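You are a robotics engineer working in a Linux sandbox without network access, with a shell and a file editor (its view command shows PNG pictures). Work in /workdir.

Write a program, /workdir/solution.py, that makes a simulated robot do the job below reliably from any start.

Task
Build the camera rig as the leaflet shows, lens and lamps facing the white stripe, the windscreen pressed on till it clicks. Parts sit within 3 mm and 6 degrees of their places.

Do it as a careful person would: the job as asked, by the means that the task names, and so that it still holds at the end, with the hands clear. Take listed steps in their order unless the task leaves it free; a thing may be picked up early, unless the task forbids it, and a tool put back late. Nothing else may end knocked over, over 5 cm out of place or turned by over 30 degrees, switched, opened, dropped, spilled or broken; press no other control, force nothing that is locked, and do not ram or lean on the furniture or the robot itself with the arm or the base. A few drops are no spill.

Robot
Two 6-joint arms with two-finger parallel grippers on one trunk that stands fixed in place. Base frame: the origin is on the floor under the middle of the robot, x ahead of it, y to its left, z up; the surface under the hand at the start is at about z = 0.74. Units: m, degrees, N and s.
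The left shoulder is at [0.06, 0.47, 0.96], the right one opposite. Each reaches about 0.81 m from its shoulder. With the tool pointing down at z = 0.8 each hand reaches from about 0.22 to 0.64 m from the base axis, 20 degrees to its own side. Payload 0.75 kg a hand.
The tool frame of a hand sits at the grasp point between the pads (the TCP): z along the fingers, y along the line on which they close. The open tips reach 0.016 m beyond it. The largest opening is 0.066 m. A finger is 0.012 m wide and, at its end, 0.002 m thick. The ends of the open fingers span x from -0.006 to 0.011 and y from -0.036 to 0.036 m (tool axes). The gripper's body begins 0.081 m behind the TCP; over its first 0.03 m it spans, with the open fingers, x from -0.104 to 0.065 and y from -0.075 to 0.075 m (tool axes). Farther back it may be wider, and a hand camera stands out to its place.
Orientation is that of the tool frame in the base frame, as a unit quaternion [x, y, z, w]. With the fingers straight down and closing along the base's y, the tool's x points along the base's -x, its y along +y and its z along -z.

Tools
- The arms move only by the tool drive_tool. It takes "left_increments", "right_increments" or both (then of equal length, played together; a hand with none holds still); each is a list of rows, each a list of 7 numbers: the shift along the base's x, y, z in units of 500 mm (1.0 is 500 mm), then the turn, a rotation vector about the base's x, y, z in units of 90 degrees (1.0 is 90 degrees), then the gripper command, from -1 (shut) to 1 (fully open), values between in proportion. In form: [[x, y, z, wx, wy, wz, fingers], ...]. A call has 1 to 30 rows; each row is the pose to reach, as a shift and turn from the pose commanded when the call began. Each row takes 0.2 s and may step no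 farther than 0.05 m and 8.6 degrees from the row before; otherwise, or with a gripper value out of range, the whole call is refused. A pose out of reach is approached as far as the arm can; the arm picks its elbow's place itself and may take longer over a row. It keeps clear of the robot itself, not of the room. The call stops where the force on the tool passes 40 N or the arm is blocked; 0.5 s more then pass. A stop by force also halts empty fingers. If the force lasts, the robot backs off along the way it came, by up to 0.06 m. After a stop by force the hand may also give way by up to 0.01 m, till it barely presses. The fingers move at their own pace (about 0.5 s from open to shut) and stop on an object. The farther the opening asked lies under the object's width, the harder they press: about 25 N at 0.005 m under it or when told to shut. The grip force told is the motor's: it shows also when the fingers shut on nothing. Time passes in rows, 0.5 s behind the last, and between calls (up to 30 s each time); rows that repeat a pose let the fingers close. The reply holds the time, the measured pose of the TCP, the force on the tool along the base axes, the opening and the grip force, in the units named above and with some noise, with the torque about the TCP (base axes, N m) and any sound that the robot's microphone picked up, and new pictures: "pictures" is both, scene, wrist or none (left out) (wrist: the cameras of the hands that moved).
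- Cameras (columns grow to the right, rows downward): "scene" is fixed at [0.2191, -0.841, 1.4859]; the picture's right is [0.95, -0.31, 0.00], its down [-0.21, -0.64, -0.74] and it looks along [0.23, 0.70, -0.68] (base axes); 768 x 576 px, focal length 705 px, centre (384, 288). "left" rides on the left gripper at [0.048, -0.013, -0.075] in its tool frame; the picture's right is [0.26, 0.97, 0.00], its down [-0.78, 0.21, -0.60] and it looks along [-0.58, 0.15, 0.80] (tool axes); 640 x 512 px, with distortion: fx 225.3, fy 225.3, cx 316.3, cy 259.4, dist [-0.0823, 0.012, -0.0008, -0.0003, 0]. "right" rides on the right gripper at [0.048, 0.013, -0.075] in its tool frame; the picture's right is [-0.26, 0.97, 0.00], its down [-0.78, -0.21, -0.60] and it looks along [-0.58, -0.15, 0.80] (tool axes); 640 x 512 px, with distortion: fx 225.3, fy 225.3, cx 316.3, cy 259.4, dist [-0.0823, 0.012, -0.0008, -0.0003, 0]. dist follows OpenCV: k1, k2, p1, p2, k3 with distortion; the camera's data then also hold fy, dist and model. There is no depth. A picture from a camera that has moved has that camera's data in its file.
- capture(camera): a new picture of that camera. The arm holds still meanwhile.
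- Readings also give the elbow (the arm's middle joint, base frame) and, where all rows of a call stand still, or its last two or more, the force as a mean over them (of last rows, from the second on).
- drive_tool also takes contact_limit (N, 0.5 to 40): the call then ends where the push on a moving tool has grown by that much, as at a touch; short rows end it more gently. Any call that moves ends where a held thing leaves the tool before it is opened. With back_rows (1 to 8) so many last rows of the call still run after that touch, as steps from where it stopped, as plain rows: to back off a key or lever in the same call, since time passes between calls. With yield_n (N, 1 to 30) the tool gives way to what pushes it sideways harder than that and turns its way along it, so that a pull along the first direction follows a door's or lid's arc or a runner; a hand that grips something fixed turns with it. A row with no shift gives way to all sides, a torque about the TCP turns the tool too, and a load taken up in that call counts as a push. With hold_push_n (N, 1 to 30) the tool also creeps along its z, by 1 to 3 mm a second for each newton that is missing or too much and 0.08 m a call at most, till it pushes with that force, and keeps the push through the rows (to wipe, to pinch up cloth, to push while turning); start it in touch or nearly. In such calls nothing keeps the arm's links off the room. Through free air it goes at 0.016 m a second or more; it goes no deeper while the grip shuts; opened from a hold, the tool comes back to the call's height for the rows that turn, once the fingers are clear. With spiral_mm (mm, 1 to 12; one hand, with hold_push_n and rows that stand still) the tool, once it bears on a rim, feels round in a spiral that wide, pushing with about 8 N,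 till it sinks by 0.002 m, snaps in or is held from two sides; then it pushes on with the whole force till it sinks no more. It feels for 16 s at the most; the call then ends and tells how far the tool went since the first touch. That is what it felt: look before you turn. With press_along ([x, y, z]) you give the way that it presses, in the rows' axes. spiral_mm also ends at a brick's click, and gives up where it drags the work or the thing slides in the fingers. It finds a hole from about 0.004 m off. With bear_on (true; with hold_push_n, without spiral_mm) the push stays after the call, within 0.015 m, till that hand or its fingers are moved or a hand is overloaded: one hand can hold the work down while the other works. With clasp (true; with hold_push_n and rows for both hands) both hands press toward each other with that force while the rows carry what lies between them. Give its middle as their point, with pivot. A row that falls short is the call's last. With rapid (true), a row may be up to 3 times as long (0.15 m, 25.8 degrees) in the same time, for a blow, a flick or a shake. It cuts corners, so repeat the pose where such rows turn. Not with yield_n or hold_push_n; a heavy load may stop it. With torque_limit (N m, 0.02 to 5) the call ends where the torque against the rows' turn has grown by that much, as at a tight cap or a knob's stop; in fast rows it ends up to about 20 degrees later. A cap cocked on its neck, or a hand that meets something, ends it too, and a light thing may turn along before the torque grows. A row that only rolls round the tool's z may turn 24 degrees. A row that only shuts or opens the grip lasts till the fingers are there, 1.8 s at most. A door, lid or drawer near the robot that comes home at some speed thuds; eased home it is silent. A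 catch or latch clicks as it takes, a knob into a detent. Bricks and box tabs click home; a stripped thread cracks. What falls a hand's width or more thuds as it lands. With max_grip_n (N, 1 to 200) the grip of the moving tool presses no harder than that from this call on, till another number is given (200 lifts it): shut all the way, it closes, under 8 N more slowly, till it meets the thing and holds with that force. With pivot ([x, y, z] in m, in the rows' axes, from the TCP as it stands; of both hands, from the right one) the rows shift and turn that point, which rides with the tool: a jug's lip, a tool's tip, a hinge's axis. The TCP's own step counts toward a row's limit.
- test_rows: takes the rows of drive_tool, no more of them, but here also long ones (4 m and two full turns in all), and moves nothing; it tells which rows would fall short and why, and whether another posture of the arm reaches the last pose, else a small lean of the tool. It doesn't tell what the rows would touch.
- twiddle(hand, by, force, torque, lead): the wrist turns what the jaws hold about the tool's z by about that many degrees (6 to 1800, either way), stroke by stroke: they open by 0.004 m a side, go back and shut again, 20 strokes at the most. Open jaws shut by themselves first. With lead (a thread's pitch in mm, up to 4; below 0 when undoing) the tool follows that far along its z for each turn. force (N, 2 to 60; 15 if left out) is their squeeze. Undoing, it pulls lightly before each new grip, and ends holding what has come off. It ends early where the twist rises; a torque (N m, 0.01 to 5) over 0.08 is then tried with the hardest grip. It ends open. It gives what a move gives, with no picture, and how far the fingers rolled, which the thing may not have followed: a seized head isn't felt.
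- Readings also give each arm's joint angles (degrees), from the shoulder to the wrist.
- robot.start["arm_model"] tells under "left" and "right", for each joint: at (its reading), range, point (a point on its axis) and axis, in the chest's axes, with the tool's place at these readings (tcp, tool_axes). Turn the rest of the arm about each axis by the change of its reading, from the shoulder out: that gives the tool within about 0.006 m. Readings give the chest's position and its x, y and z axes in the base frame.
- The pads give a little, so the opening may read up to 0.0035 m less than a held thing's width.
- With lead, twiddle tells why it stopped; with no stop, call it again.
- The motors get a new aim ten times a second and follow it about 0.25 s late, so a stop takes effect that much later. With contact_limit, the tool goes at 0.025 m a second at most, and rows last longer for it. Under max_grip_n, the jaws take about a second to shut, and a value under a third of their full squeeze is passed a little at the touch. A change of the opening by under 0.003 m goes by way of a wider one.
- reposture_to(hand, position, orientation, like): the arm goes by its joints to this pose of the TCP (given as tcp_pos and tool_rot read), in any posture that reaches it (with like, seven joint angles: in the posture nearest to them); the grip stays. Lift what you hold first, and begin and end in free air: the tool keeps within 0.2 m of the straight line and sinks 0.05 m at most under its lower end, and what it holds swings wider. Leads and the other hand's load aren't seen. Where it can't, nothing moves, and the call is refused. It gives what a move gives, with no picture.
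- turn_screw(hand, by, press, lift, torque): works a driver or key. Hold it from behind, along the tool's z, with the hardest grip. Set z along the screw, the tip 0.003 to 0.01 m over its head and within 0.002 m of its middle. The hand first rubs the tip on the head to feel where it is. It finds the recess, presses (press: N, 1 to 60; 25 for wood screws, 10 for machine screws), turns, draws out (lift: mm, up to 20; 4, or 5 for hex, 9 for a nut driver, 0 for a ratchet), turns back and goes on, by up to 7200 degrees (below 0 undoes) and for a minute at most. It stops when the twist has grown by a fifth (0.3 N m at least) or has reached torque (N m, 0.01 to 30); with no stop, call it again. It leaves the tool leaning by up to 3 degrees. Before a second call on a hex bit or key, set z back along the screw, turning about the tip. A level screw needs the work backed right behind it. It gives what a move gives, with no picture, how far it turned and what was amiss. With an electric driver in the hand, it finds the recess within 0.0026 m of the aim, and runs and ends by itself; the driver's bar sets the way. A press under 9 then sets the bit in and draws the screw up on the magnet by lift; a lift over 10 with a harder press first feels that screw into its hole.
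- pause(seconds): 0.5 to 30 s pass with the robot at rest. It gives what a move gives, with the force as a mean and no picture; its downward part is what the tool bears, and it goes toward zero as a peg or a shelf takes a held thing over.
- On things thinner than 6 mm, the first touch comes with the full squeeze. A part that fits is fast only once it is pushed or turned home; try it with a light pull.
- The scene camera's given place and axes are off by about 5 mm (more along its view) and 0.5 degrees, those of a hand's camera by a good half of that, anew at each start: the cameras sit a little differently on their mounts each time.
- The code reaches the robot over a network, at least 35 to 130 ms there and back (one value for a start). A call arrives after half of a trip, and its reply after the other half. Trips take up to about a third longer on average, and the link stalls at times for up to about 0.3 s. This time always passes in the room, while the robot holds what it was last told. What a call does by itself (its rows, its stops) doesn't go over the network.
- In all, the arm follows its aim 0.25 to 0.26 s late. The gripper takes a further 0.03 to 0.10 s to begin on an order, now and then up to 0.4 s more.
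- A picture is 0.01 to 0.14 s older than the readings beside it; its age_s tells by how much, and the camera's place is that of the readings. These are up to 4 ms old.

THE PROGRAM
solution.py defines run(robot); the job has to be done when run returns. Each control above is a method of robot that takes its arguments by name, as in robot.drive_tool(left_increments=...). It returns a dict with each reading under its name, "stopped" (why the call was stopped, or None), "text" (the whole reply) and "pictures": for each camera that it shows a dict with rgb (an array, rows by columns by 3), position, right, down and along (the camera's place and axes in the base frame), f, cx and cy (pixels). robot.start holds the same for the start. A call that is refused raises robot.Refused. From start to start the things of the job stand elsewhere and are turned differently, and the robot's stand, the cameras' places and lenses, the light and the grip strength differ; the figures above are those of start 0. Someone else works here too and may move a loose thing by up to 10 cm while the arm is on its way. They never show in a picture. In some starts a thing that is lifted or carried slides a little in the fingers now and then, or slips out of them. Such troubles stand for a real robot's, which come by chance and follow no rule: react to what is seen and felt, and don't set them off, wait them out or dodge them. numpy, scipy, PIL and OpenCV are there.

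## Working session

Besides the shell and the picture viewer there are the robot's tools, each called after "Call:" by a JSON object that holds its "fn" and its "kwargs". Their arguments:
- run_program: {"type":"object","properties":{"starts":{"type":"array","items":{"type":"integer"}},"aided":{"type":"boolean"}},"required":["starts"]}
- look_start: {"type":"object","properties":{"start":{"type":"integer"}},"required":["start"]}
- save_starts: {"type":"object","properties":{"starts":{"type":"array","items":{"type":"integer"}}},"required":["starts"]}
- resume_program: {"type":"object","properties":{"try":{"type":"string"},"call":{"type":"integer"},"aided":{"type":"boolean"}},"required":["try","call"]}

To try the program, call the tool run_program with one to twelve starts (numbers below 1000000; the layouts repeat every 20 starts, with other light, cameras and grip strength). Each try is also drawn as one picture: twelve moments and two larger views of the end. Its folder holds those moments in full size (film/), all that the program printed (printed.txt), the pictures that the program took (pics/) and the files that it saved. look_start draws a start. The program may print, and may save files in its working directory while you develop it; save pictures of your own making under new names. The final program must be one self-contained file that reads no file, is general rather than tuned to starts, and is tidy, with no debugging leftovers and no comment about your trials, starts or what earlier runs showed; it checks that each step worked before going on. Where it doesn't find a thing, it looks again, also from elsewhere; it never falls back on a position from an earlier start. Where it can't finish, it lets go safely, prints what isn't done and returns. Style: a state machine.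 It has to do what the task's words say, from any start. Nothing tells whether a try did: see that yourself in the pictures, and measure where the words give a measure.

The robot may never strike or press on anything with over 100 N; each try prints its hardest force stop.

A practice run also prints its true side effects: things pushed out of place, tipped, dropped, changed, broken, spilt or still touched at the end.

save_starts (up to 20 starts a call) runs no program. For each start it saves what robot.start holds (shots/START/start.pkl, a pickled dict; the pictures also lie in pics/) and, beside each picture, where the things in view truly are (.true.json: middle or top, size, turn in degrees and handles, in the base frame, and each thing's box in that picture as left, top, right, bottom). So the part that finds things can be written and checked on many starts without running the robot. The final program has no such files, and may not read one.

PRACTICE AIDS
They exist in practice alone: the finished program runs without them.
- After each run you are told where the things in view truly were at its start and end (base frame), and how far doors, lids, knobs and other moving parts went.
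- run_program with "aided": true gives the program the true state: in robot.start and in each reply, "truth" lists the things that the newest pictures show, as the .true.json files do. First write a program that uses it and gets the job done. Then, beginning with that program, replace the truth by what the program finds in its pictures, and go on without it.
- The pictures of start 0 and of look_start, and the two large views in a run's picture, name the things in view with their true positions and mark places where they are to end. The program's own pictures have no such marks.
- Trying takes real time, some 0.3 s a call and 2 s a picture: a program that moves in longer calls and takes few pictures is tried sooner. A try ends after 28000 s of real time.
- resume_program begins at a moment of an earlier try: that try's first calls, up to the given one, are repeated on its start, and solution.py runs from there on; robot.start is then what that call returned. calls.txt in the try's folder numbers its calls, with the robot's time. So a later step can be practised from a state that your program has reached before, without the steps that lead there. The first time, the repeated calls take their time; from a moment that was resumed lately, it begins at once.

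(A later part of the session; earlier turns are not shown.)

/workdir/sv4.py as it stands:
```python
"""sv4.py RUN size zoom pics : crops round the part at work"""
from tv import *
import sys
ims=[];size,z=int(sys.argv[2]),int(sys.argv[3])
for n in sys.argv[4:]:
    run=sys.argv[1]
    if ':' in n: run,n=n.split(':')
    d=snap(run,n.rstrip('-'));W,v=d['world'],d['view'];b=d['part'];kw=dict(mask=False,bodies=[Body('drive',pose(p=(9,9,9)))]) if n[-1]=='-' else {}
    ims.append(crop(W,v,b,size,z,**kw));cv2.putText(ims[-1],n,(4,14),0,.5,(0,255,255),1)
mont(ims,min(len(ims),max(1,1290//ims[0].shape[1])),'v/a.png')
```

View /workdir/v/a.png

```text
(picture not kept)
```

```bash
cd /workdir && cat src/c_view.py
```

```text
# ---------------------------------------------------------------- pictures

BINS = 12           # directions of edges that are told apart
PIXEL_SIGMA = 0.45
GOOD_FIT = 0.45     # share of a thing's edges that must be met in a picture
SURE_FIT = 0.62     # the share that is asked for where a thing may lie in any way
NO_FIT = 0.3        # under this share, a thing in plain sight isn't where it was


def bin_of(normal):
    return np.round(np.arctan2(normal[..., 1], normal[..., 0]) / np.pi * BINS).astype(int) % BINS


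def across(tangent):
    return unit(tangent)[..., ::-1] * [-1, 1]


def table_grid(x0, x1, y0, y1, step):
    x, y = np.meshgrid(np.arange(x0, x1, step), np.arange(y0, y1, step), indexing="ij")
    return np.stack([x, y, np.full_like(x, TABLE_Z)], -1)


def grid_around(point, reach, step):
    return table_grid(point[0] - reach, point[0] + reach, point[1] - reach, point[1] + reach, step)


class View:
    """One picture. Points are given in the camera's axes."""

    def __init__(self, picture, camera):
        self.camera, self.rgb = camera, np.ascontiguousarray(picture["rgb"], np.uint8)
        self.f, self.centre = float(picture["f"]), (float(picture["cx"]), float(picture["cy"]))
        self.dist = [float(k) for k in picture.get("dist", np.zeros(5))]
        self.size = self.rgb.shape[1::-1]
        self.sight = np.pad(np.full(np.subtract(self.size[::-1], 6), 255, np.uint8), 3)     # how far, in cm
        self.explained, self.maps = np.zeros_like(self.sight), {}
        self.shares = {}        # for each thing, the share of its edges that this picture has met

    @property
    @functools.lru_cache(2)
    def image(self):
        """The picture with its grain made alike in light and dark parts."""
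        return cv2.GaussianBlur(cv2.LUT(self.rgb, np.sqrt(np.arange(256, dtype=np.float32) + 4) * 16), (0, 0), 0.6)

    def confirms(self, body):
        return self.shares.get(body, 0) >= GOOD_FIT

    def project(self, points):
        depth = np.maximum(points[..., 2], 1 * MM)
        x, y = points[..., 0] / depth, points[..., 1] / depth
        k1, k2, p1, p2 = self.dist[:4]
        r = x * x + y * y
        g = 1 + k1 * r + k2 * r * r + 2 * (p1 * y + p2 * x)
        return np.stack([(x * g + p2 * r) * self.f + self.centre[0], (y * g + p1 * r) * self.f + self.centre[1]], -1)

    def slopes(self, points):
        """The points' pixels, and how these move with the points."""
        uv = self.project(points[..., None, :] + np.r_[np.zeros((1, 3)), np.eye(3) * 1e-6])
        return uv[..., 0, :], np.swapaxes(uv[..., 1:, :] - uv[..., :1, :], -1, -2) / 1e-6

    def cells(self, uv):
        """Rows and columns of pixels, kept within the picture."""
        return tuple((uv[..., i] + 0.5).clip(0, self.size[i] - 1).astype(np.int32) for i in (1, 0))

    def sees(self, points, uv=None):
        uv = self.project(points) if uv is None else uv
        return (self.sight[self.cells(uv)] > 100 * points[..., 2]) & (points[..., 2] > 20 * MM)

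    def hull(self, points, border):
        """The pixels within the convex hull of points."""
        mask = np.zeros_like(self.sight)
        t = np.linspace(0, 0.5, 4)[:, None, None, None]
        points = (points[:, None] * t + points * (1 - t)).reshape(-1, 3)
        points = points[points[:, 2] > np.maximum(4 * MM, 0.3 * norm(points[:, :2]))]
        if len(points):
            hull = cv2.convexHull(self.project(points).clip(-4000, 4000).round().astype(np.int32))
            cv2.fillConvexPoly(mask, hull, 1)
            cv2.polylines(mask, [hull], True, 1, 2 * border + 1)
        return mask.view(bool)

    def cover(self, points, border, depth=None):
        """Marks the convex hull of points as hiding what lies behind it, or beyond a depth."""
        depth = points[:, 2].min() if depth is None else depth
        np.minimum(self.sight, np.uint8(np.clip(100 * depth, 0, 255)), out=self.sight, where=self.hull(points, border))

    def match(self, uv, normal, reach):
        """Offset along each normal to the nearest clear edge, and its contrast."""
        span = np.ceil(reach) + 1.5
        steps = np.arange(-span, span + 0.1, 0.5)
        line = uv[:, None] + normal[:, None] * steps[:, None]
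        grids = ((line + across(normal)[:, None] * side).astype(np.float32) for side in (-1.3, 0, 1.3))
        profile = sum(cv2.remap(self.image, grid, None, cv2.INTER_CUBIC, borderMode=cv2.BORDER_REPLICATE)
                      for grid in grids) / 3
        slope = np.sqrt(((profile[:, 2:] - profile[:, :-2]) ** 2).mean(2))
        before, at, after, steps = slope[:, :-2], slope[:, 1:-1], slope[:, 2:], steps[2:-2]
        merit = ((at >= before) & (at > after)) * np.minimum(at, 30) ** 0.7 * np.exp(-0.5 * (steps / reach / 0.6) ** 2)
        best = np.arange(len(uv)), merit.argmax(1)
        before, at, after = before[best], at[best], after[best]
        offset = steps[best[1]] + 0.25 * (before - after) / np.minimum(before - 2 * at + after, -1e-6)
        found = merit[best] > 0
        return np.where(found, offset, 0), found * at

    def edges_near(self, slack, bins, rows, columns):
        """How clear an edge of a direction lies within `slack` (1, 3 or 7) pixels of a cell."""
        def smeared(layer, reach):
            layer = cv2.blur(cv2.dilate(layer, np.ones((2 * reach - 1,) * 2)), (reach + 2,) * 2)
            if reach == 1:
                return np.minimum(layer, 127) * 2
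            return cv2.resize(layer, None, fx=2 / (reach + 1), fy=2 / (reach + 1), interpolation=cv2.INTER_AREA)

        if slack not in self.maps:
            layers = self.find_edges()
            self.maps.update({reach: np.array([smeared(layer, reach) for layer in layers]) for reach in (1, 3, 7)})
        cell = (slack + 1) // 2
        return self.maps[slack][bins, rows // cell, columns // cell]

    def tone_map(self):
        """For each tone, how well each pixel has it. The bright, plain part of the table is the yardstick."""
        if "tones" not in self.maps:
            rgb = cv2.GaussianBlur(self.rgb.astype(np.float32), (0, 0), 0.8) + 6
            table = apply(inv(self.camera.place()), table_grid(0.3, 0.7, -0.45, 0.45, 0.01).reshape(-1, 3))
            table = rgb[self.cells(self.project(table[self.sees(table)]))]
            table = table if len(table) > 100 else rgb[self.sight == 255][::50]
            table = table[table.std(1) < 0.12 * table.mean(1)]
            table = np.median(table[np.argsort(table.sum(1))[int(0.6 * len(table)):]], 0)
            mixing = np.array([[1 / 3, 1 / 3, 1 / 3], [1, 0, -1], [-0.5, 1, -0.5]])
            features = cv2.split(cv2.transform(np.log(rgb / table), mixing))
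            self.maps["tones"] = np.array([
                255 * np.min([np.minimum(feature - low, high - feature) / soft + 0.5
                              for feature, (low, high), soft in zip(features, ranges, (0.3, 0.04, 0.04))], 0).clip(0, 1)
                for ranges in TONE_RANGES.values()], np.uint8)
        return self.maps["tones"]

    def find_edges(self):
        gx, gy = (cv2.Sobel(self.image, -1, i, 1 - i, scale=1 / 8) for i in (1, 0))
        xx, yy, xy = (cv2.transform(a * b, np.ones((1, 3)) / 3) for a, b in ((gx, gx), (gy, gy), (gx, gy)))
        size = np.sqrt(xx + yy)
        clear = ((size - 1) / 5).clip(0, 1) * (size / (cv2.dilate(size, np.ones((3, 3), np.uint8)) + 0.1)) ** 2
        clear = (clear * (self.sight > 0) * 255).astype(np.uint8)
        angle = (cv2.phase(xx - yy, 2 * xy) / (2 * np.pi) * 256).astype(np.uint8)
        tables = np.cos((np.arange(256) / 256 - np.arange(BINS)[:, None] / BINS) * np.pi) ** 12 * 255
        return np.array([cv2.multiply(clear, cv2.LUT(angle, table.astype(np.uint8)), scale=1 / 255)
                         for table in tables])


@dataclass
class Outline:
    """Samples of a thing's edges, placed in a camera's axes, and the point that twists turn them about."""
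    points: np.ndarray
    along: np.ndarray
    weights: np.ndarray
    pivot: np.ndarray

    def moved(self, twist):
        R = turn(twist[3:])
        return Outline((self.points - self.pivot) @ R.T + self.pivot + twist[:3], self.along @ R.T,
                       self.weights, self.pivot + twist[:3])

    def flow(self, view):
        """Pixels, the edges' normals there, and how the pixels move with a twist."""
        uv, G = view.slopes(self.points)
        normal = across((G @ self.along[..., None])[..., 0])
        return uv, normal, np.concatenate([G, np.cross((self.points - self.pivot)[:, None], G)], -1)

    def doubt(self, view, covariance):
        """By how many pixels the edges may be off."""
        _, normal, J = self.flow(view)
        J = (normal[:, None] @ J)[:, 0]
        return np.sqrt(np.percentile(((J @ covariance) * J).sum(1), 80))

    def search(self, view, covariance, rng):
        """The twist that lays the samples on edges, found by drawing from ever narrower clouds."""
        values, vectors = np.linalg.eigh(covariance)
        root = vectors * np.sqrt(values.clip(0))
        doubt = self.doubt(view, covariance)
        some = rng.permutation(len(self.points))[:250]
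        few = Outline(self.points[some], self.along[some], np.sqrt(self.weights[some]), self.pivot)
        uv, normal, J = few.flow(view)
        J, bins = (J @ root).reshape(-1, 6).T.astype(np.float32), bin_of(normal)
        best = np.zeros((1, 6))
        for slack, step in [(7, 7)] * 2 * int(doubt > 6) + [(3, 3)] * 2 * int(doubt > 2) + [(1, 1.5), (1, 0.8)]:
            if len(best) == 1:
                draws = rng.normal(size=(int(np.clip(300 * doubt, 600, 4000)), 6)) * 1.3
            else:
                spreading = np.linalg.cholesky(np.linalg.inv(J @ J.T / len(uv) / step ** 2 + 4 * np.eye(6)))
                draws = np.repeat(best, 25, 0) + rng.normal(size=(25 * len(best), 6)) @ spreading.T * 0.6
            draws = np.r_[best, draws]
            rows, columns = view.cells(uv.astype(np.float32) + (draws.astype(np.float32) @ J).reshape(-1, *uv.shape))
            merit = view.edges_near(slack, bins, rows, columns) @ few.weights / few.weights.sum() / 255
            best = draws[np.argsort(0.004 * (draws ** 2).sum(1) - merit)[:30]]
        return root @ best[0]

    def fit(self, view, covariance, twist, reach):
        """Draws the samples onto the edges. Gives the twist, its information and pull, and the share that fits."""
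        for reach in (reach, (reach + 1.5) / 2, 1.5):
            uv, normal, J = self.moved(twist).flow(view)
            J = (normal[:, None] @ J)[:, 0]
            offset, contrast = view.match(uv, normal, reach)
            step = np.zeros(6)
            for _ in range(4):
                inlier = 1 / (1 + ((offset - J @ step) / (0.25 + reach / 3)) ** 2) ** 2
                weighted = J.T * (inlier * ((contrast - 1.5) / 5).clip(0, 1) * self.weights / PIXEL_SIGMA ** 2)
                information, pull = weighted @ J, weighted @ offset
                step = np.linalg.solve(np.eye(6) + covariance @ information,
                                       covariance @ (pull + information @ twist)) - twist
            twist = twist + step
        met = ((contrast - 1.5) / 2.5).clip(0, 1) / (1 + (offset - J @ step) ** 2)
        return twist, information, pull - information @ step, np.average(met, weights=np.sqrt(self.weights))

    def model_error(self, view):
        """Covariance of the twist that small faults of the model and of the edges' look may feign."""
        distance, ray = norm(self.pivot), unit(self.pivot)
        blur = 0.12 * MM + 0.15 * distance / view.f
        angle = blur / (norm(self.points - self.points.mean(0)).mean() + 1 * MM)
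        error = np.diag(np.repeat([blur, angle], 3) ** 2)
        error[:3, :3] += np.outer(ray, ray) * (0.5 * angle * distance) ** 2
        return error
```

```bash
cd /workdir && export OMP_NUM_THREADS=1 OPENBLAS_NUM_THREADS=1; python sv4.py 020_start161 128 5 l72 l73 l74 l75 l79 l79-; ls /tmp/snap; du -sh /tmp/snap; df -h /tmp | tail -1
```

```text
015_start42
015_start58
016_start45
016_start46
016_start48
016_start53
016_start59
017_start104
017_start109
017_start112
017_start114
017_start116
017_start119
018_start121
018_start122
018_start125
018_start133
019_start142
019_start143
019_start144
019_start145
019_start146
019_start148
019_start149
019_start150
019_start151
019_start153
019_start155
019_start157
020_start161
14G	/tmp/snap
/dev/vda        252G   18G   64G  23% /
```

View /workdir/v/a.png

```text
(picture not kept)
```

```bash
cd /workdir && cat src/g_planner.py
```

```text
# ---------------------------------------------------------------- the leaflet's steps

@dataclass(frozen=True)
class Step:
    name: str
    kind: str
    host: str           # the step whose part takes this one, or the base
    foot: tuple         # where the part's foot ends on the host, in mm
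    depth: float        # how far it slides into or over the host, in mm

    @property
    def seat(self):
        return pose(p=np.array(self.foot) * MM)


def both_sides(kind, host, foot, depth):
    return [Step(f"{side} {kind}", kind, host if host == "base" else f"{side} {host}",
                 (sign * foot[0], *foot[1:]), depth) for side, sign in (("left", -1), ("right", 1))]


STEPS = [
    Step("riser", "riser", "base", (0, 0, 14), 8),
    Step("remote", "remote", "base", (85, -30, 8), 14),
    Step("camera", "camera", "riser", (0, 0, 26), 10),
    Step("drive", "drive", "camera", (-40, 0, 44), 22),
    Step("camera battery", "battery", "camera", (36, 0, 36), 30),
    Step("holder", "holder", "camera", (-3, 0, 56), 10),
    Step("microphone", "microphone", "holder", (0, 0, 17), 17),
    Step("windscreen", "windscreen", "microphone", (0, 0, 40), 24),
    *both_sides("pole", "base", (135, 0, 6), 16),
    *both_sides("lamp", "pole", (0, 0, 70), 15),
    *both_sides("battery", "lamp", (0, 5, 44), 30),
    *both_sides("filter", "lamp", (0, -11.5, 26), 48)]


# ---------------------------------------------------------------- grasps

FULL_OPENING = 0.066

# Where the pads may take a part: the axis they close along, its width there, and points (x, y, z, cost), in mm.
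GRIPS = {
    "riser": (("y", 38, [(0, 0, 19, 0)]), ("x", 50, [(0, 0, 19, 0)]), ("z", 36, [(0, 0, 18, 4)])),
    "remote": (("x", 28, [(0, 0, 40, 0), (0, 0, 28, 0.5), (0, 0, 12, 4)]), ("y", 14, [(0, 0, 24, 2.5), (0, 0, 10, 4)]),
               ("z", 56, [(0, 0, 28, 5)])),
    "camera": (("y", 42, [(side * x, 0, z, cost) for side in (1, -1) for x, z, cost in
                          ((36, 53, 1.2), (42, 53, 2.2), (36, 15, 4), (47, 33, 5))]),
               ("x", 50, [(0, -38, 35, 4)]), ("z", 50, [(0, -38, 35, 4)])),
    "drive": (("y", 10, [(0, 0, 34, 0), (0, 0, 12, 3)]), ("x", 22, [(0, 0, 34, 0), (0, 0, 12, 3)]),
              ("z", 44, [(0, 0, 22, 4)])),
    "battery": (("y", 15, [(0, 0, 41, 0), (0, 0, 24, 3), (0, 0, 9, 4)]),
                ("x", 33, [(0, 0, 41, 0), (0, 0, 24, 3), (0, 0, 9, 4)]), ("z", 48, [(0, 0, 24, 4)])),
    "holder": (("y", 28, [(0, 0, 25, 0)]), ("y", 18, [(0, 0, 6, 4)])),
    "microphone": (("y", 20, [(0, 0, 42, 0), (0, 0, 55, 2), (0, 0, 26, 3), (0, 0, 9, 4)]),),
    "windscreen": (("y", 36, [(0, 0, 19, 0)]),),
    "pole": (("y", 16, [(0, 0, 58, 0), (0, 0, 75, 2), (0, 0, 36, 2), (0, 0, 12, 4)]),),
    "lamp": (("y", 36, [(0, 0, 55, 0), (-22, 0, 55, 1.5), (22, 0, 55, 1.5), (-28, 0, 32, 3), (28, 0, 32, 3)]),
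             ("x", 31, [(0, 0, 8, 3)]), ("y", 31, [(0, 0, 6, 4)]), ("z", 56, [(-28, 0, 46, 3), (28, 0, 46, 3)])),
    "filter": (("x", 29.5, [(0, 0, 64, 0), (0, 1.2, 63, 1), (0, -1.2, 63, 1)]), ("y", 6, [(0, 0, 65, 0)]),
               ("y", 3, [(x, 0, z, 4) for x, z in ((-27, 46), (27, 46), (-27, 8), (27, 8), (0, 8))]),
               ("z", 54, [(x, y, 27, 4) for x in (-26, 26) for y in (-1.5, 1.5)]))}
CLOSING = {"x": rot_z(np.pi / 2), "y": np.eye(3), "z": rot_x(np.pi / 2)}
SHALLOW = ((0, 0), (3, 0.3), (6, 0.6), (8, 1.8), (10, 3))   # by how much the pads may stay short, and the cost


@dataclass
class Grasps:
    """Poses of the tool in a part's frame, with the part's width there and a cost."""
    tools: np.ndarray
    widths: np.ndarray
    costs: np.ndarray

    def __getitem__(self, index):
        return Grasps(self.tools[index], self.widths[index], self.costs[index])

    def costing(self, more):
        """Those that stay possible with more costs, the cheapest first."""
        costs = self.costs + more
        return Grasps(self.tools, self.widths, costs)[cheapest_first(costs)]

    def clear_of(self, shape):
        """Those where nothing but the pads meets the part."""
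        centres, radii = hand_spheres(self.widths + 4 * MM)
        room = np.min([(box_distance(apply(backed(self.tools, back), centres), shape.boxes) - radii).min(1)
                       for back in (0, 8 * MM, 20 * MM)], 0)
        return self[(room > 1.5 * MM) & (self.widths < FULL_OPENING - 8 * MM)]

    def skewed(self, axis, angle):
        """The grasps turned off the part's faces to either side; they are good for a short way only."""
        pads = pose(p=apply(self.tools, PAD[None])[:, 0])
        tools = np.concatenate([pads @ pose(turn(axis * side)) @ inv(pads) @ self.tools for side in (angle, -angle)])
        widths = self.widths / np.cos(angle) + 25 * MM * np.tan(angle)
        return Grasps(tools, np.tile(widths, 2), np.tile(self.costs, 2) + angle / (10 * DEG))


def cheapest_first(costs):
    """The indices of the finite costs, in their order."""
    return np.argsort(costs)[:np.isfinite(costs).sum()]


def box_distance(points, boxes):
    return np.min([norm((np.abs(points - box.mean(0)) - (box[1] - box[0]) / 2).clip(0)) for box in boxes], 0)


@functools.lru_cache(None)
def grasps_of(kind):
    rows = []
    for axis, width, points in GRIPS[kind]:
        for lean, flip in itertools.product(range(-180, 180, 10), (0, 180)):
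            R = CLOSING[axis] @ aimed(0, lean * DEG) @ rot_z(flip * DEG)
            rows += [(pose(R, np.array(point) * MM - R @ (PAD + short * MM * UP)), width * MM, cost + more)
                     for *point, cost in points for short, more in SHALLOW]
    return Grasps(*map(np.array, zip(*rows))).clear_of(SHAPES[kind])


def turned_alike(shape, place):
    """All poses that look like the given one."""
    count = shape.symmetry or 24
    return place[..., None, :, :] @ pose(rot_z(np.arange(count) * 2 * np.pi / count))


# ---------------------------------------------------------------- planning

AMPLE = 25 * MM         # clearances beyond this are all alike
STANDOFF = 55 * MM      # from where a grasp is looked at, along the fingers
HOVER = 25 * MM         # from where a seat is looked at, over its mouth
LIFT = 45 * MM
OPEN_BY = 14 * MM       # how much wider than a part the fingers come to it
LET_GO_BY = 7 * MM
STOP_COST = 4.0         # what a stop on the table counts against an awkward grasp
PEDESTAL = np.array([[-0.1, -0.09, -0.13], [0.09, 0.09, 0.05]])


@dataclass
class Way:
    """How a part gets to its seat, or to a stop on the table."""
    cost: float
    hand: str
    tool: np.ndarray
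    width: float
    target: np.ndarray
    seats: bool


def first(ways):
    return next(filter(None, ways), None)


def cheapest(ways):
    return min((way for way in ways if way and np.isfinite(way.cost)), key=lambda way: way.cost, default=None)


def lean_cost(tools):
    lean = np.arccos(-tools[..., 2, 2].clip(-1, 1))
    return np.where(lean < 75 * DEG, (lean / (55 * DEG)) ** 2, np.inf)


def steady_rests(shape):
    """The ways in which a part may be left on the table."""
    size = np.diff(shape.bounds, axis=0)[0]
    extents = [np.abs(rest[:3, :3]) @ size for rest in shape.rests()]
    return [rest for rest, (x, y, z) in zip(shape.rests(), extents) if min(x, y) > 0.15 * z]


def crowding_cost(room, margin):
    return np.where(room < margin, np.inf, 2 * (1 - room / (8 * MM)).clip(0) ** 2)


class Planner:
    """Keeps a margin from the things and from those foreseen; from the table that margin less a grace."""

    def __init__(self, world, foreseen=(), margin=2 * MM, grace=1.5 * MM):
        self.world, self.foreseen, self.margin, self.grace = world, list(foreseen), margin, grace
        self.ground = np.zeros((0, 2))
        self.fixtures = [PLATFORM] + [PEDESTAL + hand.chain.shoulder for hand in world.hands.values()]

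    def clearance(self, centres, radii, but=()):
        """For each row of spheres, its distance from the table, the robot's stand and the things."""
        points, radii = centres.reshape(-1, 3), np.broadcast_to(radii, centres.shape[:-1]).ravel()
        room = np.minimum(points[:, 2] - TABLE_Z + self.grace - radii, AMPLE)
        near = points[:, 0] < 0.25
        room[near] = np.minimum(room[near], box_distance(points[near], self.fixtures) - radii[near])
        for body in self.world.bodies + self.foreseen:
            if body not in but:
                near = norm(points - body.middle()) < radii + body.shape.radius + AMPLE
                distance = box_distance(apply(inv(body.place()), points[near]), body.shape.boxes)
                room[near] = np.minimum(room[near], distance - radii[near])
        return room.reshape(centres.shape[:-1]).min(-1)

    def arm_clearance(self, name, tools, q, openings, but=()):
        centres, radii = hand_spheres(openings)
        elbow, wrist = self.world.hands[name].chain.frames(q)[:2]
        forearm = wrist[:, None] + (elbow - wrist)[:, None] * np.array([[0.15], [0.3], [0.45], [0.6]])
        return self.clearance(np.concatenate([apply(tools, centres), forearm], 1), np.r_[radii, [0.04] * 4], but)

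    def posture_cost(self, name, tools):
        """How awkward the poses are for an arm, and their joint readings."""
        hand = self.world.hands[name]
        q = hand.reading_for(tools)
        leeway = hand.chain.leeway(q)
        stretch = (52 * DEG - q[..., 2]).clip(0) / (16 * DEG)
        cost = (lean_cost(tools) + 1.5 * (1 - leeway / (25 * DEG)).clip(0) ** 2 + stretch ** 2
                + 0.3 * (q[..., 5] / np.pi) ** 2 + 0.3 * (q[..., 3] / (np.pi / 2)) ** 2)
        return np.where(leeway > 0, cost, np.inf), q

    def appraise(self, name, part, place, grasps, open_by, rise):
        """What it costs to take or leave the part at a place, for each grasp and each pose that looks alike."""
        tools = turned_alike(part.shape, place) @ grasps.tools[:, None]
        shape, widths = tools.shape[:2], np.repeat(grasps.widths, tools.shape[1])
        tools = tools.reshape(-1, 4, 4)
        opened = np.minimum(widths + open_by, FULL_OPENING)
        ways = ((tools, opened), (backed(tools, 20 * MM), opened), (backed(tools, STANDOFF), opened),
                (shifted(tools, rise / 2 * UP), widths), (shifted(tools, rise * UP), widths))
        cost, room = self.posture_cost(name, tools)[0], np.full(len(tools), AMPLE)
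        for poses, openings in ways:
            for live in in_batches(np.flatnonzero(np.isfinite(cost))):
                posture, q = self.posture_cost(name, poses[live])
                cost[live] = np.maximum(cost[live], posture)
                live, q = live[np.isfinite(posture)], q[np.isfinite(posture)]
                if len(live):
                    clearance = self.arm_clearance(name, poses[live], q, openings[live], [part])
                    room[live] = np.minimum(room[live], clearance)
            cost[room < self.margin] = np.inf
        return (cost + crowding_cost(room, self.margin)).reshape(shape)

    def at_seat(self, name, part, seat, grasps, step):
        """The cost of seating; more where the camera looks along the part or up at it, or a like grasp has failed."""
        eye = (grasps.tools @ self.world.cameras[name].T)[:, :3, 3]
        slant = np.arctan2(norm(eye[:, :2]), eye[:, 2])
        cost = 2 * (1 - slant / (22 * DEG)).clip(0) + ((slant - 55 * DEG) / (20 * DEG)).clip(0)
        for kind, tool, width in self.world.botched:
            alike = (grasps.tools[:, 2, :3] @ tool[2, :3] > np.cos(25 * DEG)) & (np.abs(grasps.widths - width) < 4 * MM)
            cost += 3 * alike * (kind == part.kind)
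        return self.appraise(name, part, seat, grasps, LET_GO_BY, step.depth * MM + HOVER) + cost[:, None]

    def takeable(self, part, grasps):
        """For each hand, those of the grasps that it can take the part in."""
        starts = {}
        for name in HANDS:
            costs = self.appraise(name, part, part.place(), grasps, OPEN_BY, LIFT)
            alike = turned_alike(part.shape, np.eye(4))[costs.argmin(1)]
            starts[name] = Grasps(alike @ grasps.tools, grasps.widths, grasps.costs).costing(costs.min(1))
        return starts

    def skewed_starts(self, part):
        """Grasps off the part's faces, the least skewed first."""
        for angle in (8 * DEG, 16 * DEG, 25 * DEG):
            yield self.takeable(part, grasps_of(part.kind).skewed(part.place()[2, :3], angle).clear_of(part.shape))

    def pick(self, part, seat, step):
        """The best way to take up a part, with its further way in view; None if there is none."""
        stops = (self.stop(part, starts, seat, step) for starts in self.skewed_starts(part))
        return self.onward(part, self.takeable(part, grasps_of(part.kind)), seat, step) or first(stops)

    def shift(self, part):
        """A way to let a part that can't be laid down properly tip over on a free spot; None if there is none."""
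        spots, crowding = self.free_spots(part)
        if not len(spots):
            return None
        attitude = pose(part.place()[:3, :3], -part.place()[:3, :3] @ part.shape.centre)
        lowest = apply(attitude, box_corners(np.array(part.shape.bounds)))[:, 2].min()
        rng = self.world.rng
        some, rise = rng.integers(len(spots), size=1000), rng.uniform(1 * MM, 25 * MM, 1000)
        places = pose(rot_z(rng.uniform(0, 2 * np.pi, 1000)), spots[some] + np.outer(rise - lowest, UP)) @ attitude
        options = itertools.chain([self.takeable(part, grasps_of(part.kind))], self.skewed_starts(part))
        options = ({name: grasps[:60] for name, grasps in starts.items() if len(grasps.costs)} for starts in options)
        return first(self.best_stop(part, places, 3 * crowding[some] + 100 * rise, starts, {})
                     for starts in options if starts)

    def rescue(self, part, base):
        """A way to a stop on the table for a part that can't be reached once the rig has grown; else None."""
        step = next(step for step in reversed(STEPS) if step.kind == part.kind)
        places = {"base": base.place()}
        for other in STEPS:
            places[other.name] = places[other.host] @ other.seat
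        rig = [Body(other.kind, places[other.name]) for other in STEPS[:STEPS.index(step)]]
        later = Planner(self.world, rig)
        if any(len(grasps.costs) for grasps in later.takeable(part, grasps_of(part.kind)).values()):
            return None
        options = itertools.chain([self.takeable(part, grasps_of(part.kind))], self.skewed_starts(part))
        return first(later.stop(part, starts, places[step.name], step) for starts in options)

    def onward(self, part, starts, seat, step):
        """The best way for a part in one of the given grasps: to its seat, or else to a stop on the table."""
        ways = []
        for name, grasps in starts.items():
            if len(grasps.costs):
                costs = self.at_seat(name, part, seat, grasps, step) + grasps.costs[:, None]
                g, k = np.unravel_index(costs.argmin(), costs.shape)
                ways.append(Way(costs[g, k], name, grasps.tools[g], grasps.widths[g],
                                turned_alike(part.shape, seat)[k], True))
        least = min((grasps.costs[0] for grasps in starts.values() if len(grasps.costs)), default=np.inf)
        if min((way.cost for way in ways), default=np.inf) > least + STOP_COST + 2:
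            ways.append(self.stop(part, starts, seat, step))
        return cheapest(ways)

    def free_spots(self, part):
        """Points of the table with room for the part, within the ground that things have stood on, and a cost."""
        corners = [apply(body.place(), box_corners(np.array(body.shape.bounds)))[:, :2]
                   for body in self.world.bodies if body.kind != "leaflet" and body.parent is None]
        hull = ConvexHull(np.concatenate([self.ground, *corners]))
        self.ground = hull.points[hull.vertices]
        spots = table_grid(0.27, 0.66, -0.42, 0.43, 0.02).reshape(-1, 3)
        spots = spots[(spots[:, :2] @ hull.equations[:, :2].T + hull.equations[:, 2]).max(1) < -0.015]
        room = np.min([box_distance(apply(inv(body.place()), spots + 15 * MM * UP), [np.array(body.shape.bounds)])
                       for body in self.world.bodies if body is not part], 0)
        room -= norm(np.diff(part.shape.bounds, axis=0)[0, :2]) / 2
        return spots[room > 6 * MM], 2 * (1 - room[room > 6 * MM] / (30 * MM)).clip(0)

    def on_bare_table(self, shape, rest, grasps):
        """What the grasps cost for a part that rests with nothing around it, within easy reach."""
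        tools = turned_alike(shape, rest) @ grasps.tools[:, None]
        centres, radii = hand_spheres(grasps.widths + OPEN_BY)
        room = ((centres[:, None] @ tools[..., 2, :3, None])[..., 0] - radii).min(2) + tools[..., 2, 3]
        return (lean_cost(tools) + crowding_cost(room + self.grace, self.margin)).min(1) + 0.5 * (rest[2, 2] < 0.7)

    def suited(self, shape, rest, offers):
        """The least cost for a part that rests in a given way, and each hand's best grasps for that."""
        least, best = np.inf, {}
        for name, grasps in offers.items():
            costs = grasps.costs + self.on_bare_table(shape, rest, grasps)
            if np.isfinite(costs).any():
                least, best[name] = min(least, costs.min()), grasps[cheapest_first(costs)[:60]]
        return least, best

    def stop(self, part, starts, seat, step):
        """The best way by stops on the table, where the part is taken anew; None if there is none."""
        shape, grasps, (spots, crowding) = part.shape, grasps_of(part.kind), self.free_spots(part)
        if not (len(spots) and any(len(start.costs) for start in starts.values())):
            return None
        rests = steady_rests(shape)
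        at_rest = np.array([self.on_bare_table(shape, rest, grasps) for rest in rests])
        to_go = np.array([self.at_seat(name, part, seat, grasps, step).min(1) for name in HANDS])
        for _ in range(2):
            from_rest = (at_rest + grasps.costs + to_go.min(0)).min(1, keepdims=True)
            to_go = np.minimum(to_go, 1.5 * STOP_COST + (at_rest + from_rest).min(0))
        ends = {name: grasps.costing(costs) for name, costs in zip(HANDS, to_go)}
        options = [(rest, *self.suited(shape, rest, starts), *self.suited(shape, rest, ends)) for rest in rests]
        yaws, best = np.arange(0, 360 / (shape.symmetry or 1), 20) * DEG, None
        for rest, there, arriving, onward, leaving in sorted(options, key=lambda option: option[1] + option[3]):
            if there + onward + STOP_COST + 3 < (best.cost if best else np.inf):
                places = (pose(rot_z(yaws), spots[:, None]) @ rest).reshape(-1, 4, 4)
                some = self.world.rng.permutation(len(places))[:4000 // (shape.symmetry or 12)]
                way = self.best_stop(part, places[some], crowding[some // len(yaws)], arriving, leaving)
                best = cheapest([best, way])
        return best

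    def best_stop(self, part, places, crowding, starts, ends):
        def rough(name, grasps):
            _, distinct = np.unique(grasps.tools[:, :3, :3].reshape(-1, 9).round(2), axis=0, return_index=True)
            grasps = grasps[np.sort(distinct)[:12]]
            alike = turned_alike(part.shape, places)
            return np.min([self.posture_cost(name, alike @ tool)[0].min(1) + cost
                           for tool, cost in zip(grasps.tools, grasps.costs)], 0)

        guess = crowding + sum(np.min([rough(*item) for item in side.items()], 0) for side in (starts, ends) if side)
        ways = []
        for i in cheapest_first(guess)[:60]:
            later = min(((self.appraise(name, part, places[i], grasps, OPEN_BY, LIFT) + grasps.costs[:, None]).min()
                         for name, grasps in ends.items()), default=10 * STOP_COST)
            for name, grasps in starts.items() if np.isfinite(later) else ():
                costs = self.appraise(name, part, places[i], grasps, LET_GO_BY, HOVER) + grasps.costs[:, None]
                g, k = np.unravel_index(costs.argmin(), costs.shape)
                ways.append(Way(costs[g, k] + later + crowding[i] + STOP_COST, name, grasps.tools[g],
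                                grasps.widths[g], turned_alike(part.shape, places[i])[k], False))
            if sum(np.isfinite(way.cost) for way in ways) >= 8:
                break
        return cheapest(ways)

    def lookout(self, point, earlier=()):
        """A hand and joint readings from which its camera has a point in view, away from the earlier eyes."""
        turns = np.array([aimed(heading * DEG, tilt * DEG) @ rot_z((heading - spin) * DEG) for heading, tilt, spin in
                          itertools.product(range(-180, 180, 30), (10, 25, 40), range(-90, 91, 45))])
        tools = np.concatenate([pose(turns, point - turns @ [0, 0, distance]) for distance in (0.14, 0.18, 0.23)])
        offers = []
        for name in HANDS:
            cost, q = self.posture_cost(name, tools)
            live = np.flatnonzero(np.isfinite(cost))
            live = live[self.arm_clearance(name, tools[live], q[live], FULL_OPENING) >= AMPLE] if len(live) else live
            eyes = (tools[live] @ self.world.cameras[name].T)[:, :3, 3]
            cost = cost[live] + 10 * norm(eyes - point) + 0.3 * norm(q[live] - self.world.hands[name].q)
            for eye in earlier:
                cost += 5 * (1 - norm(eyes - eye) / 0.2).clip(0)
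            if len(live):
                offers.append((cost.min(), name, q[live[cost.argmin()]]))
        return min(offers, key=lambda offer: offer[0])[1:] if offers else None

    def route(self, name, goal, opening, held=None):
        """Joint waypoints from where the arm is to the goal that keep clear of everything; None if there are none."""
        hand = self.world.hands[name]

        def room(q):
            tools = hand.true_pose(q)
            arm = self.arm_clearance(name, tools, q, opening, [held])
            if held is None:
                return arm
            corners = np.concatenate([box_corners(box) for box in held.shape.boxes])
            corners = np.r_[corners, (corners[:, None] + corners).reshape(-1, 3)[::3] / 2]
            return np.minimum(arm, self.clearance(apply(tools @ held.T, corners), 0, [held]))

        def raised(q, height):
            up = hand.reading_for(shifted(hand.true_pose(q), height * UP))
            return up if hand.chain.leeway(up) > 0 else q - [0, height / 0.5, 0, 0, 0, 0]

        ends, best = room(np.array([hand.q, goal])), (1 * MM, None)
        for lift_a, lift_b in sorted(itertools.product((0, 0.04, 0.09, 0.15, 0.22), repeat=2), key=sum):
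            points = [hand.q] + [raised(hand.q, lift_a)] * (lift_a > 0) + [raised(goal, lift_b)] * (lift_b > 0) + [goal]
            q = resample(hand.chain, points, 0.25)
            tcp = hand.chain.forward(q)[:, :3, 3]
            excused = AMPLE - (ends + 0.3 * norm(tcp[:, None] - tcp[[0, -1]])).min(1)
            least = (room(q) + excused.clip(0)).min()
            if least > best[0]:
                best = least, points[1:]
            if least > 0.75 * AMPLE:
                break
        return best[1]


def resample(chain, points, pace):
    """Joint vectors along the waypoints, so close that each step is at most `pace` of what a row may take."""
    path = [points[0]]
        fine = np.linspace(a, b, 41)
        T = chain.forward(fine)
        angles = Rotation.from_matrix(T[1:, :3, :3] @ np.swapaxes(T[:-1, :3, :3], 1, 2)).magnitude()
        steps = np.maximum(norm(np.diff(T[:, :3, 3], axis=0)) / 0.05, angles / (8.6 * DEG))
        length = np.r_[0, np.cumsum(np.maximum(steps, np.abs(b - a).max() / 40 / (12 * DEG)) + 1e-9)]
        marks = np.linspace(0, length[-1], int(np.ceil(length[-1] / pace)) + 1)[1:]
        path += list(a + np.outer(np.interp(marks, length, np.linspace(0, 1, 41)), b - a))
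```

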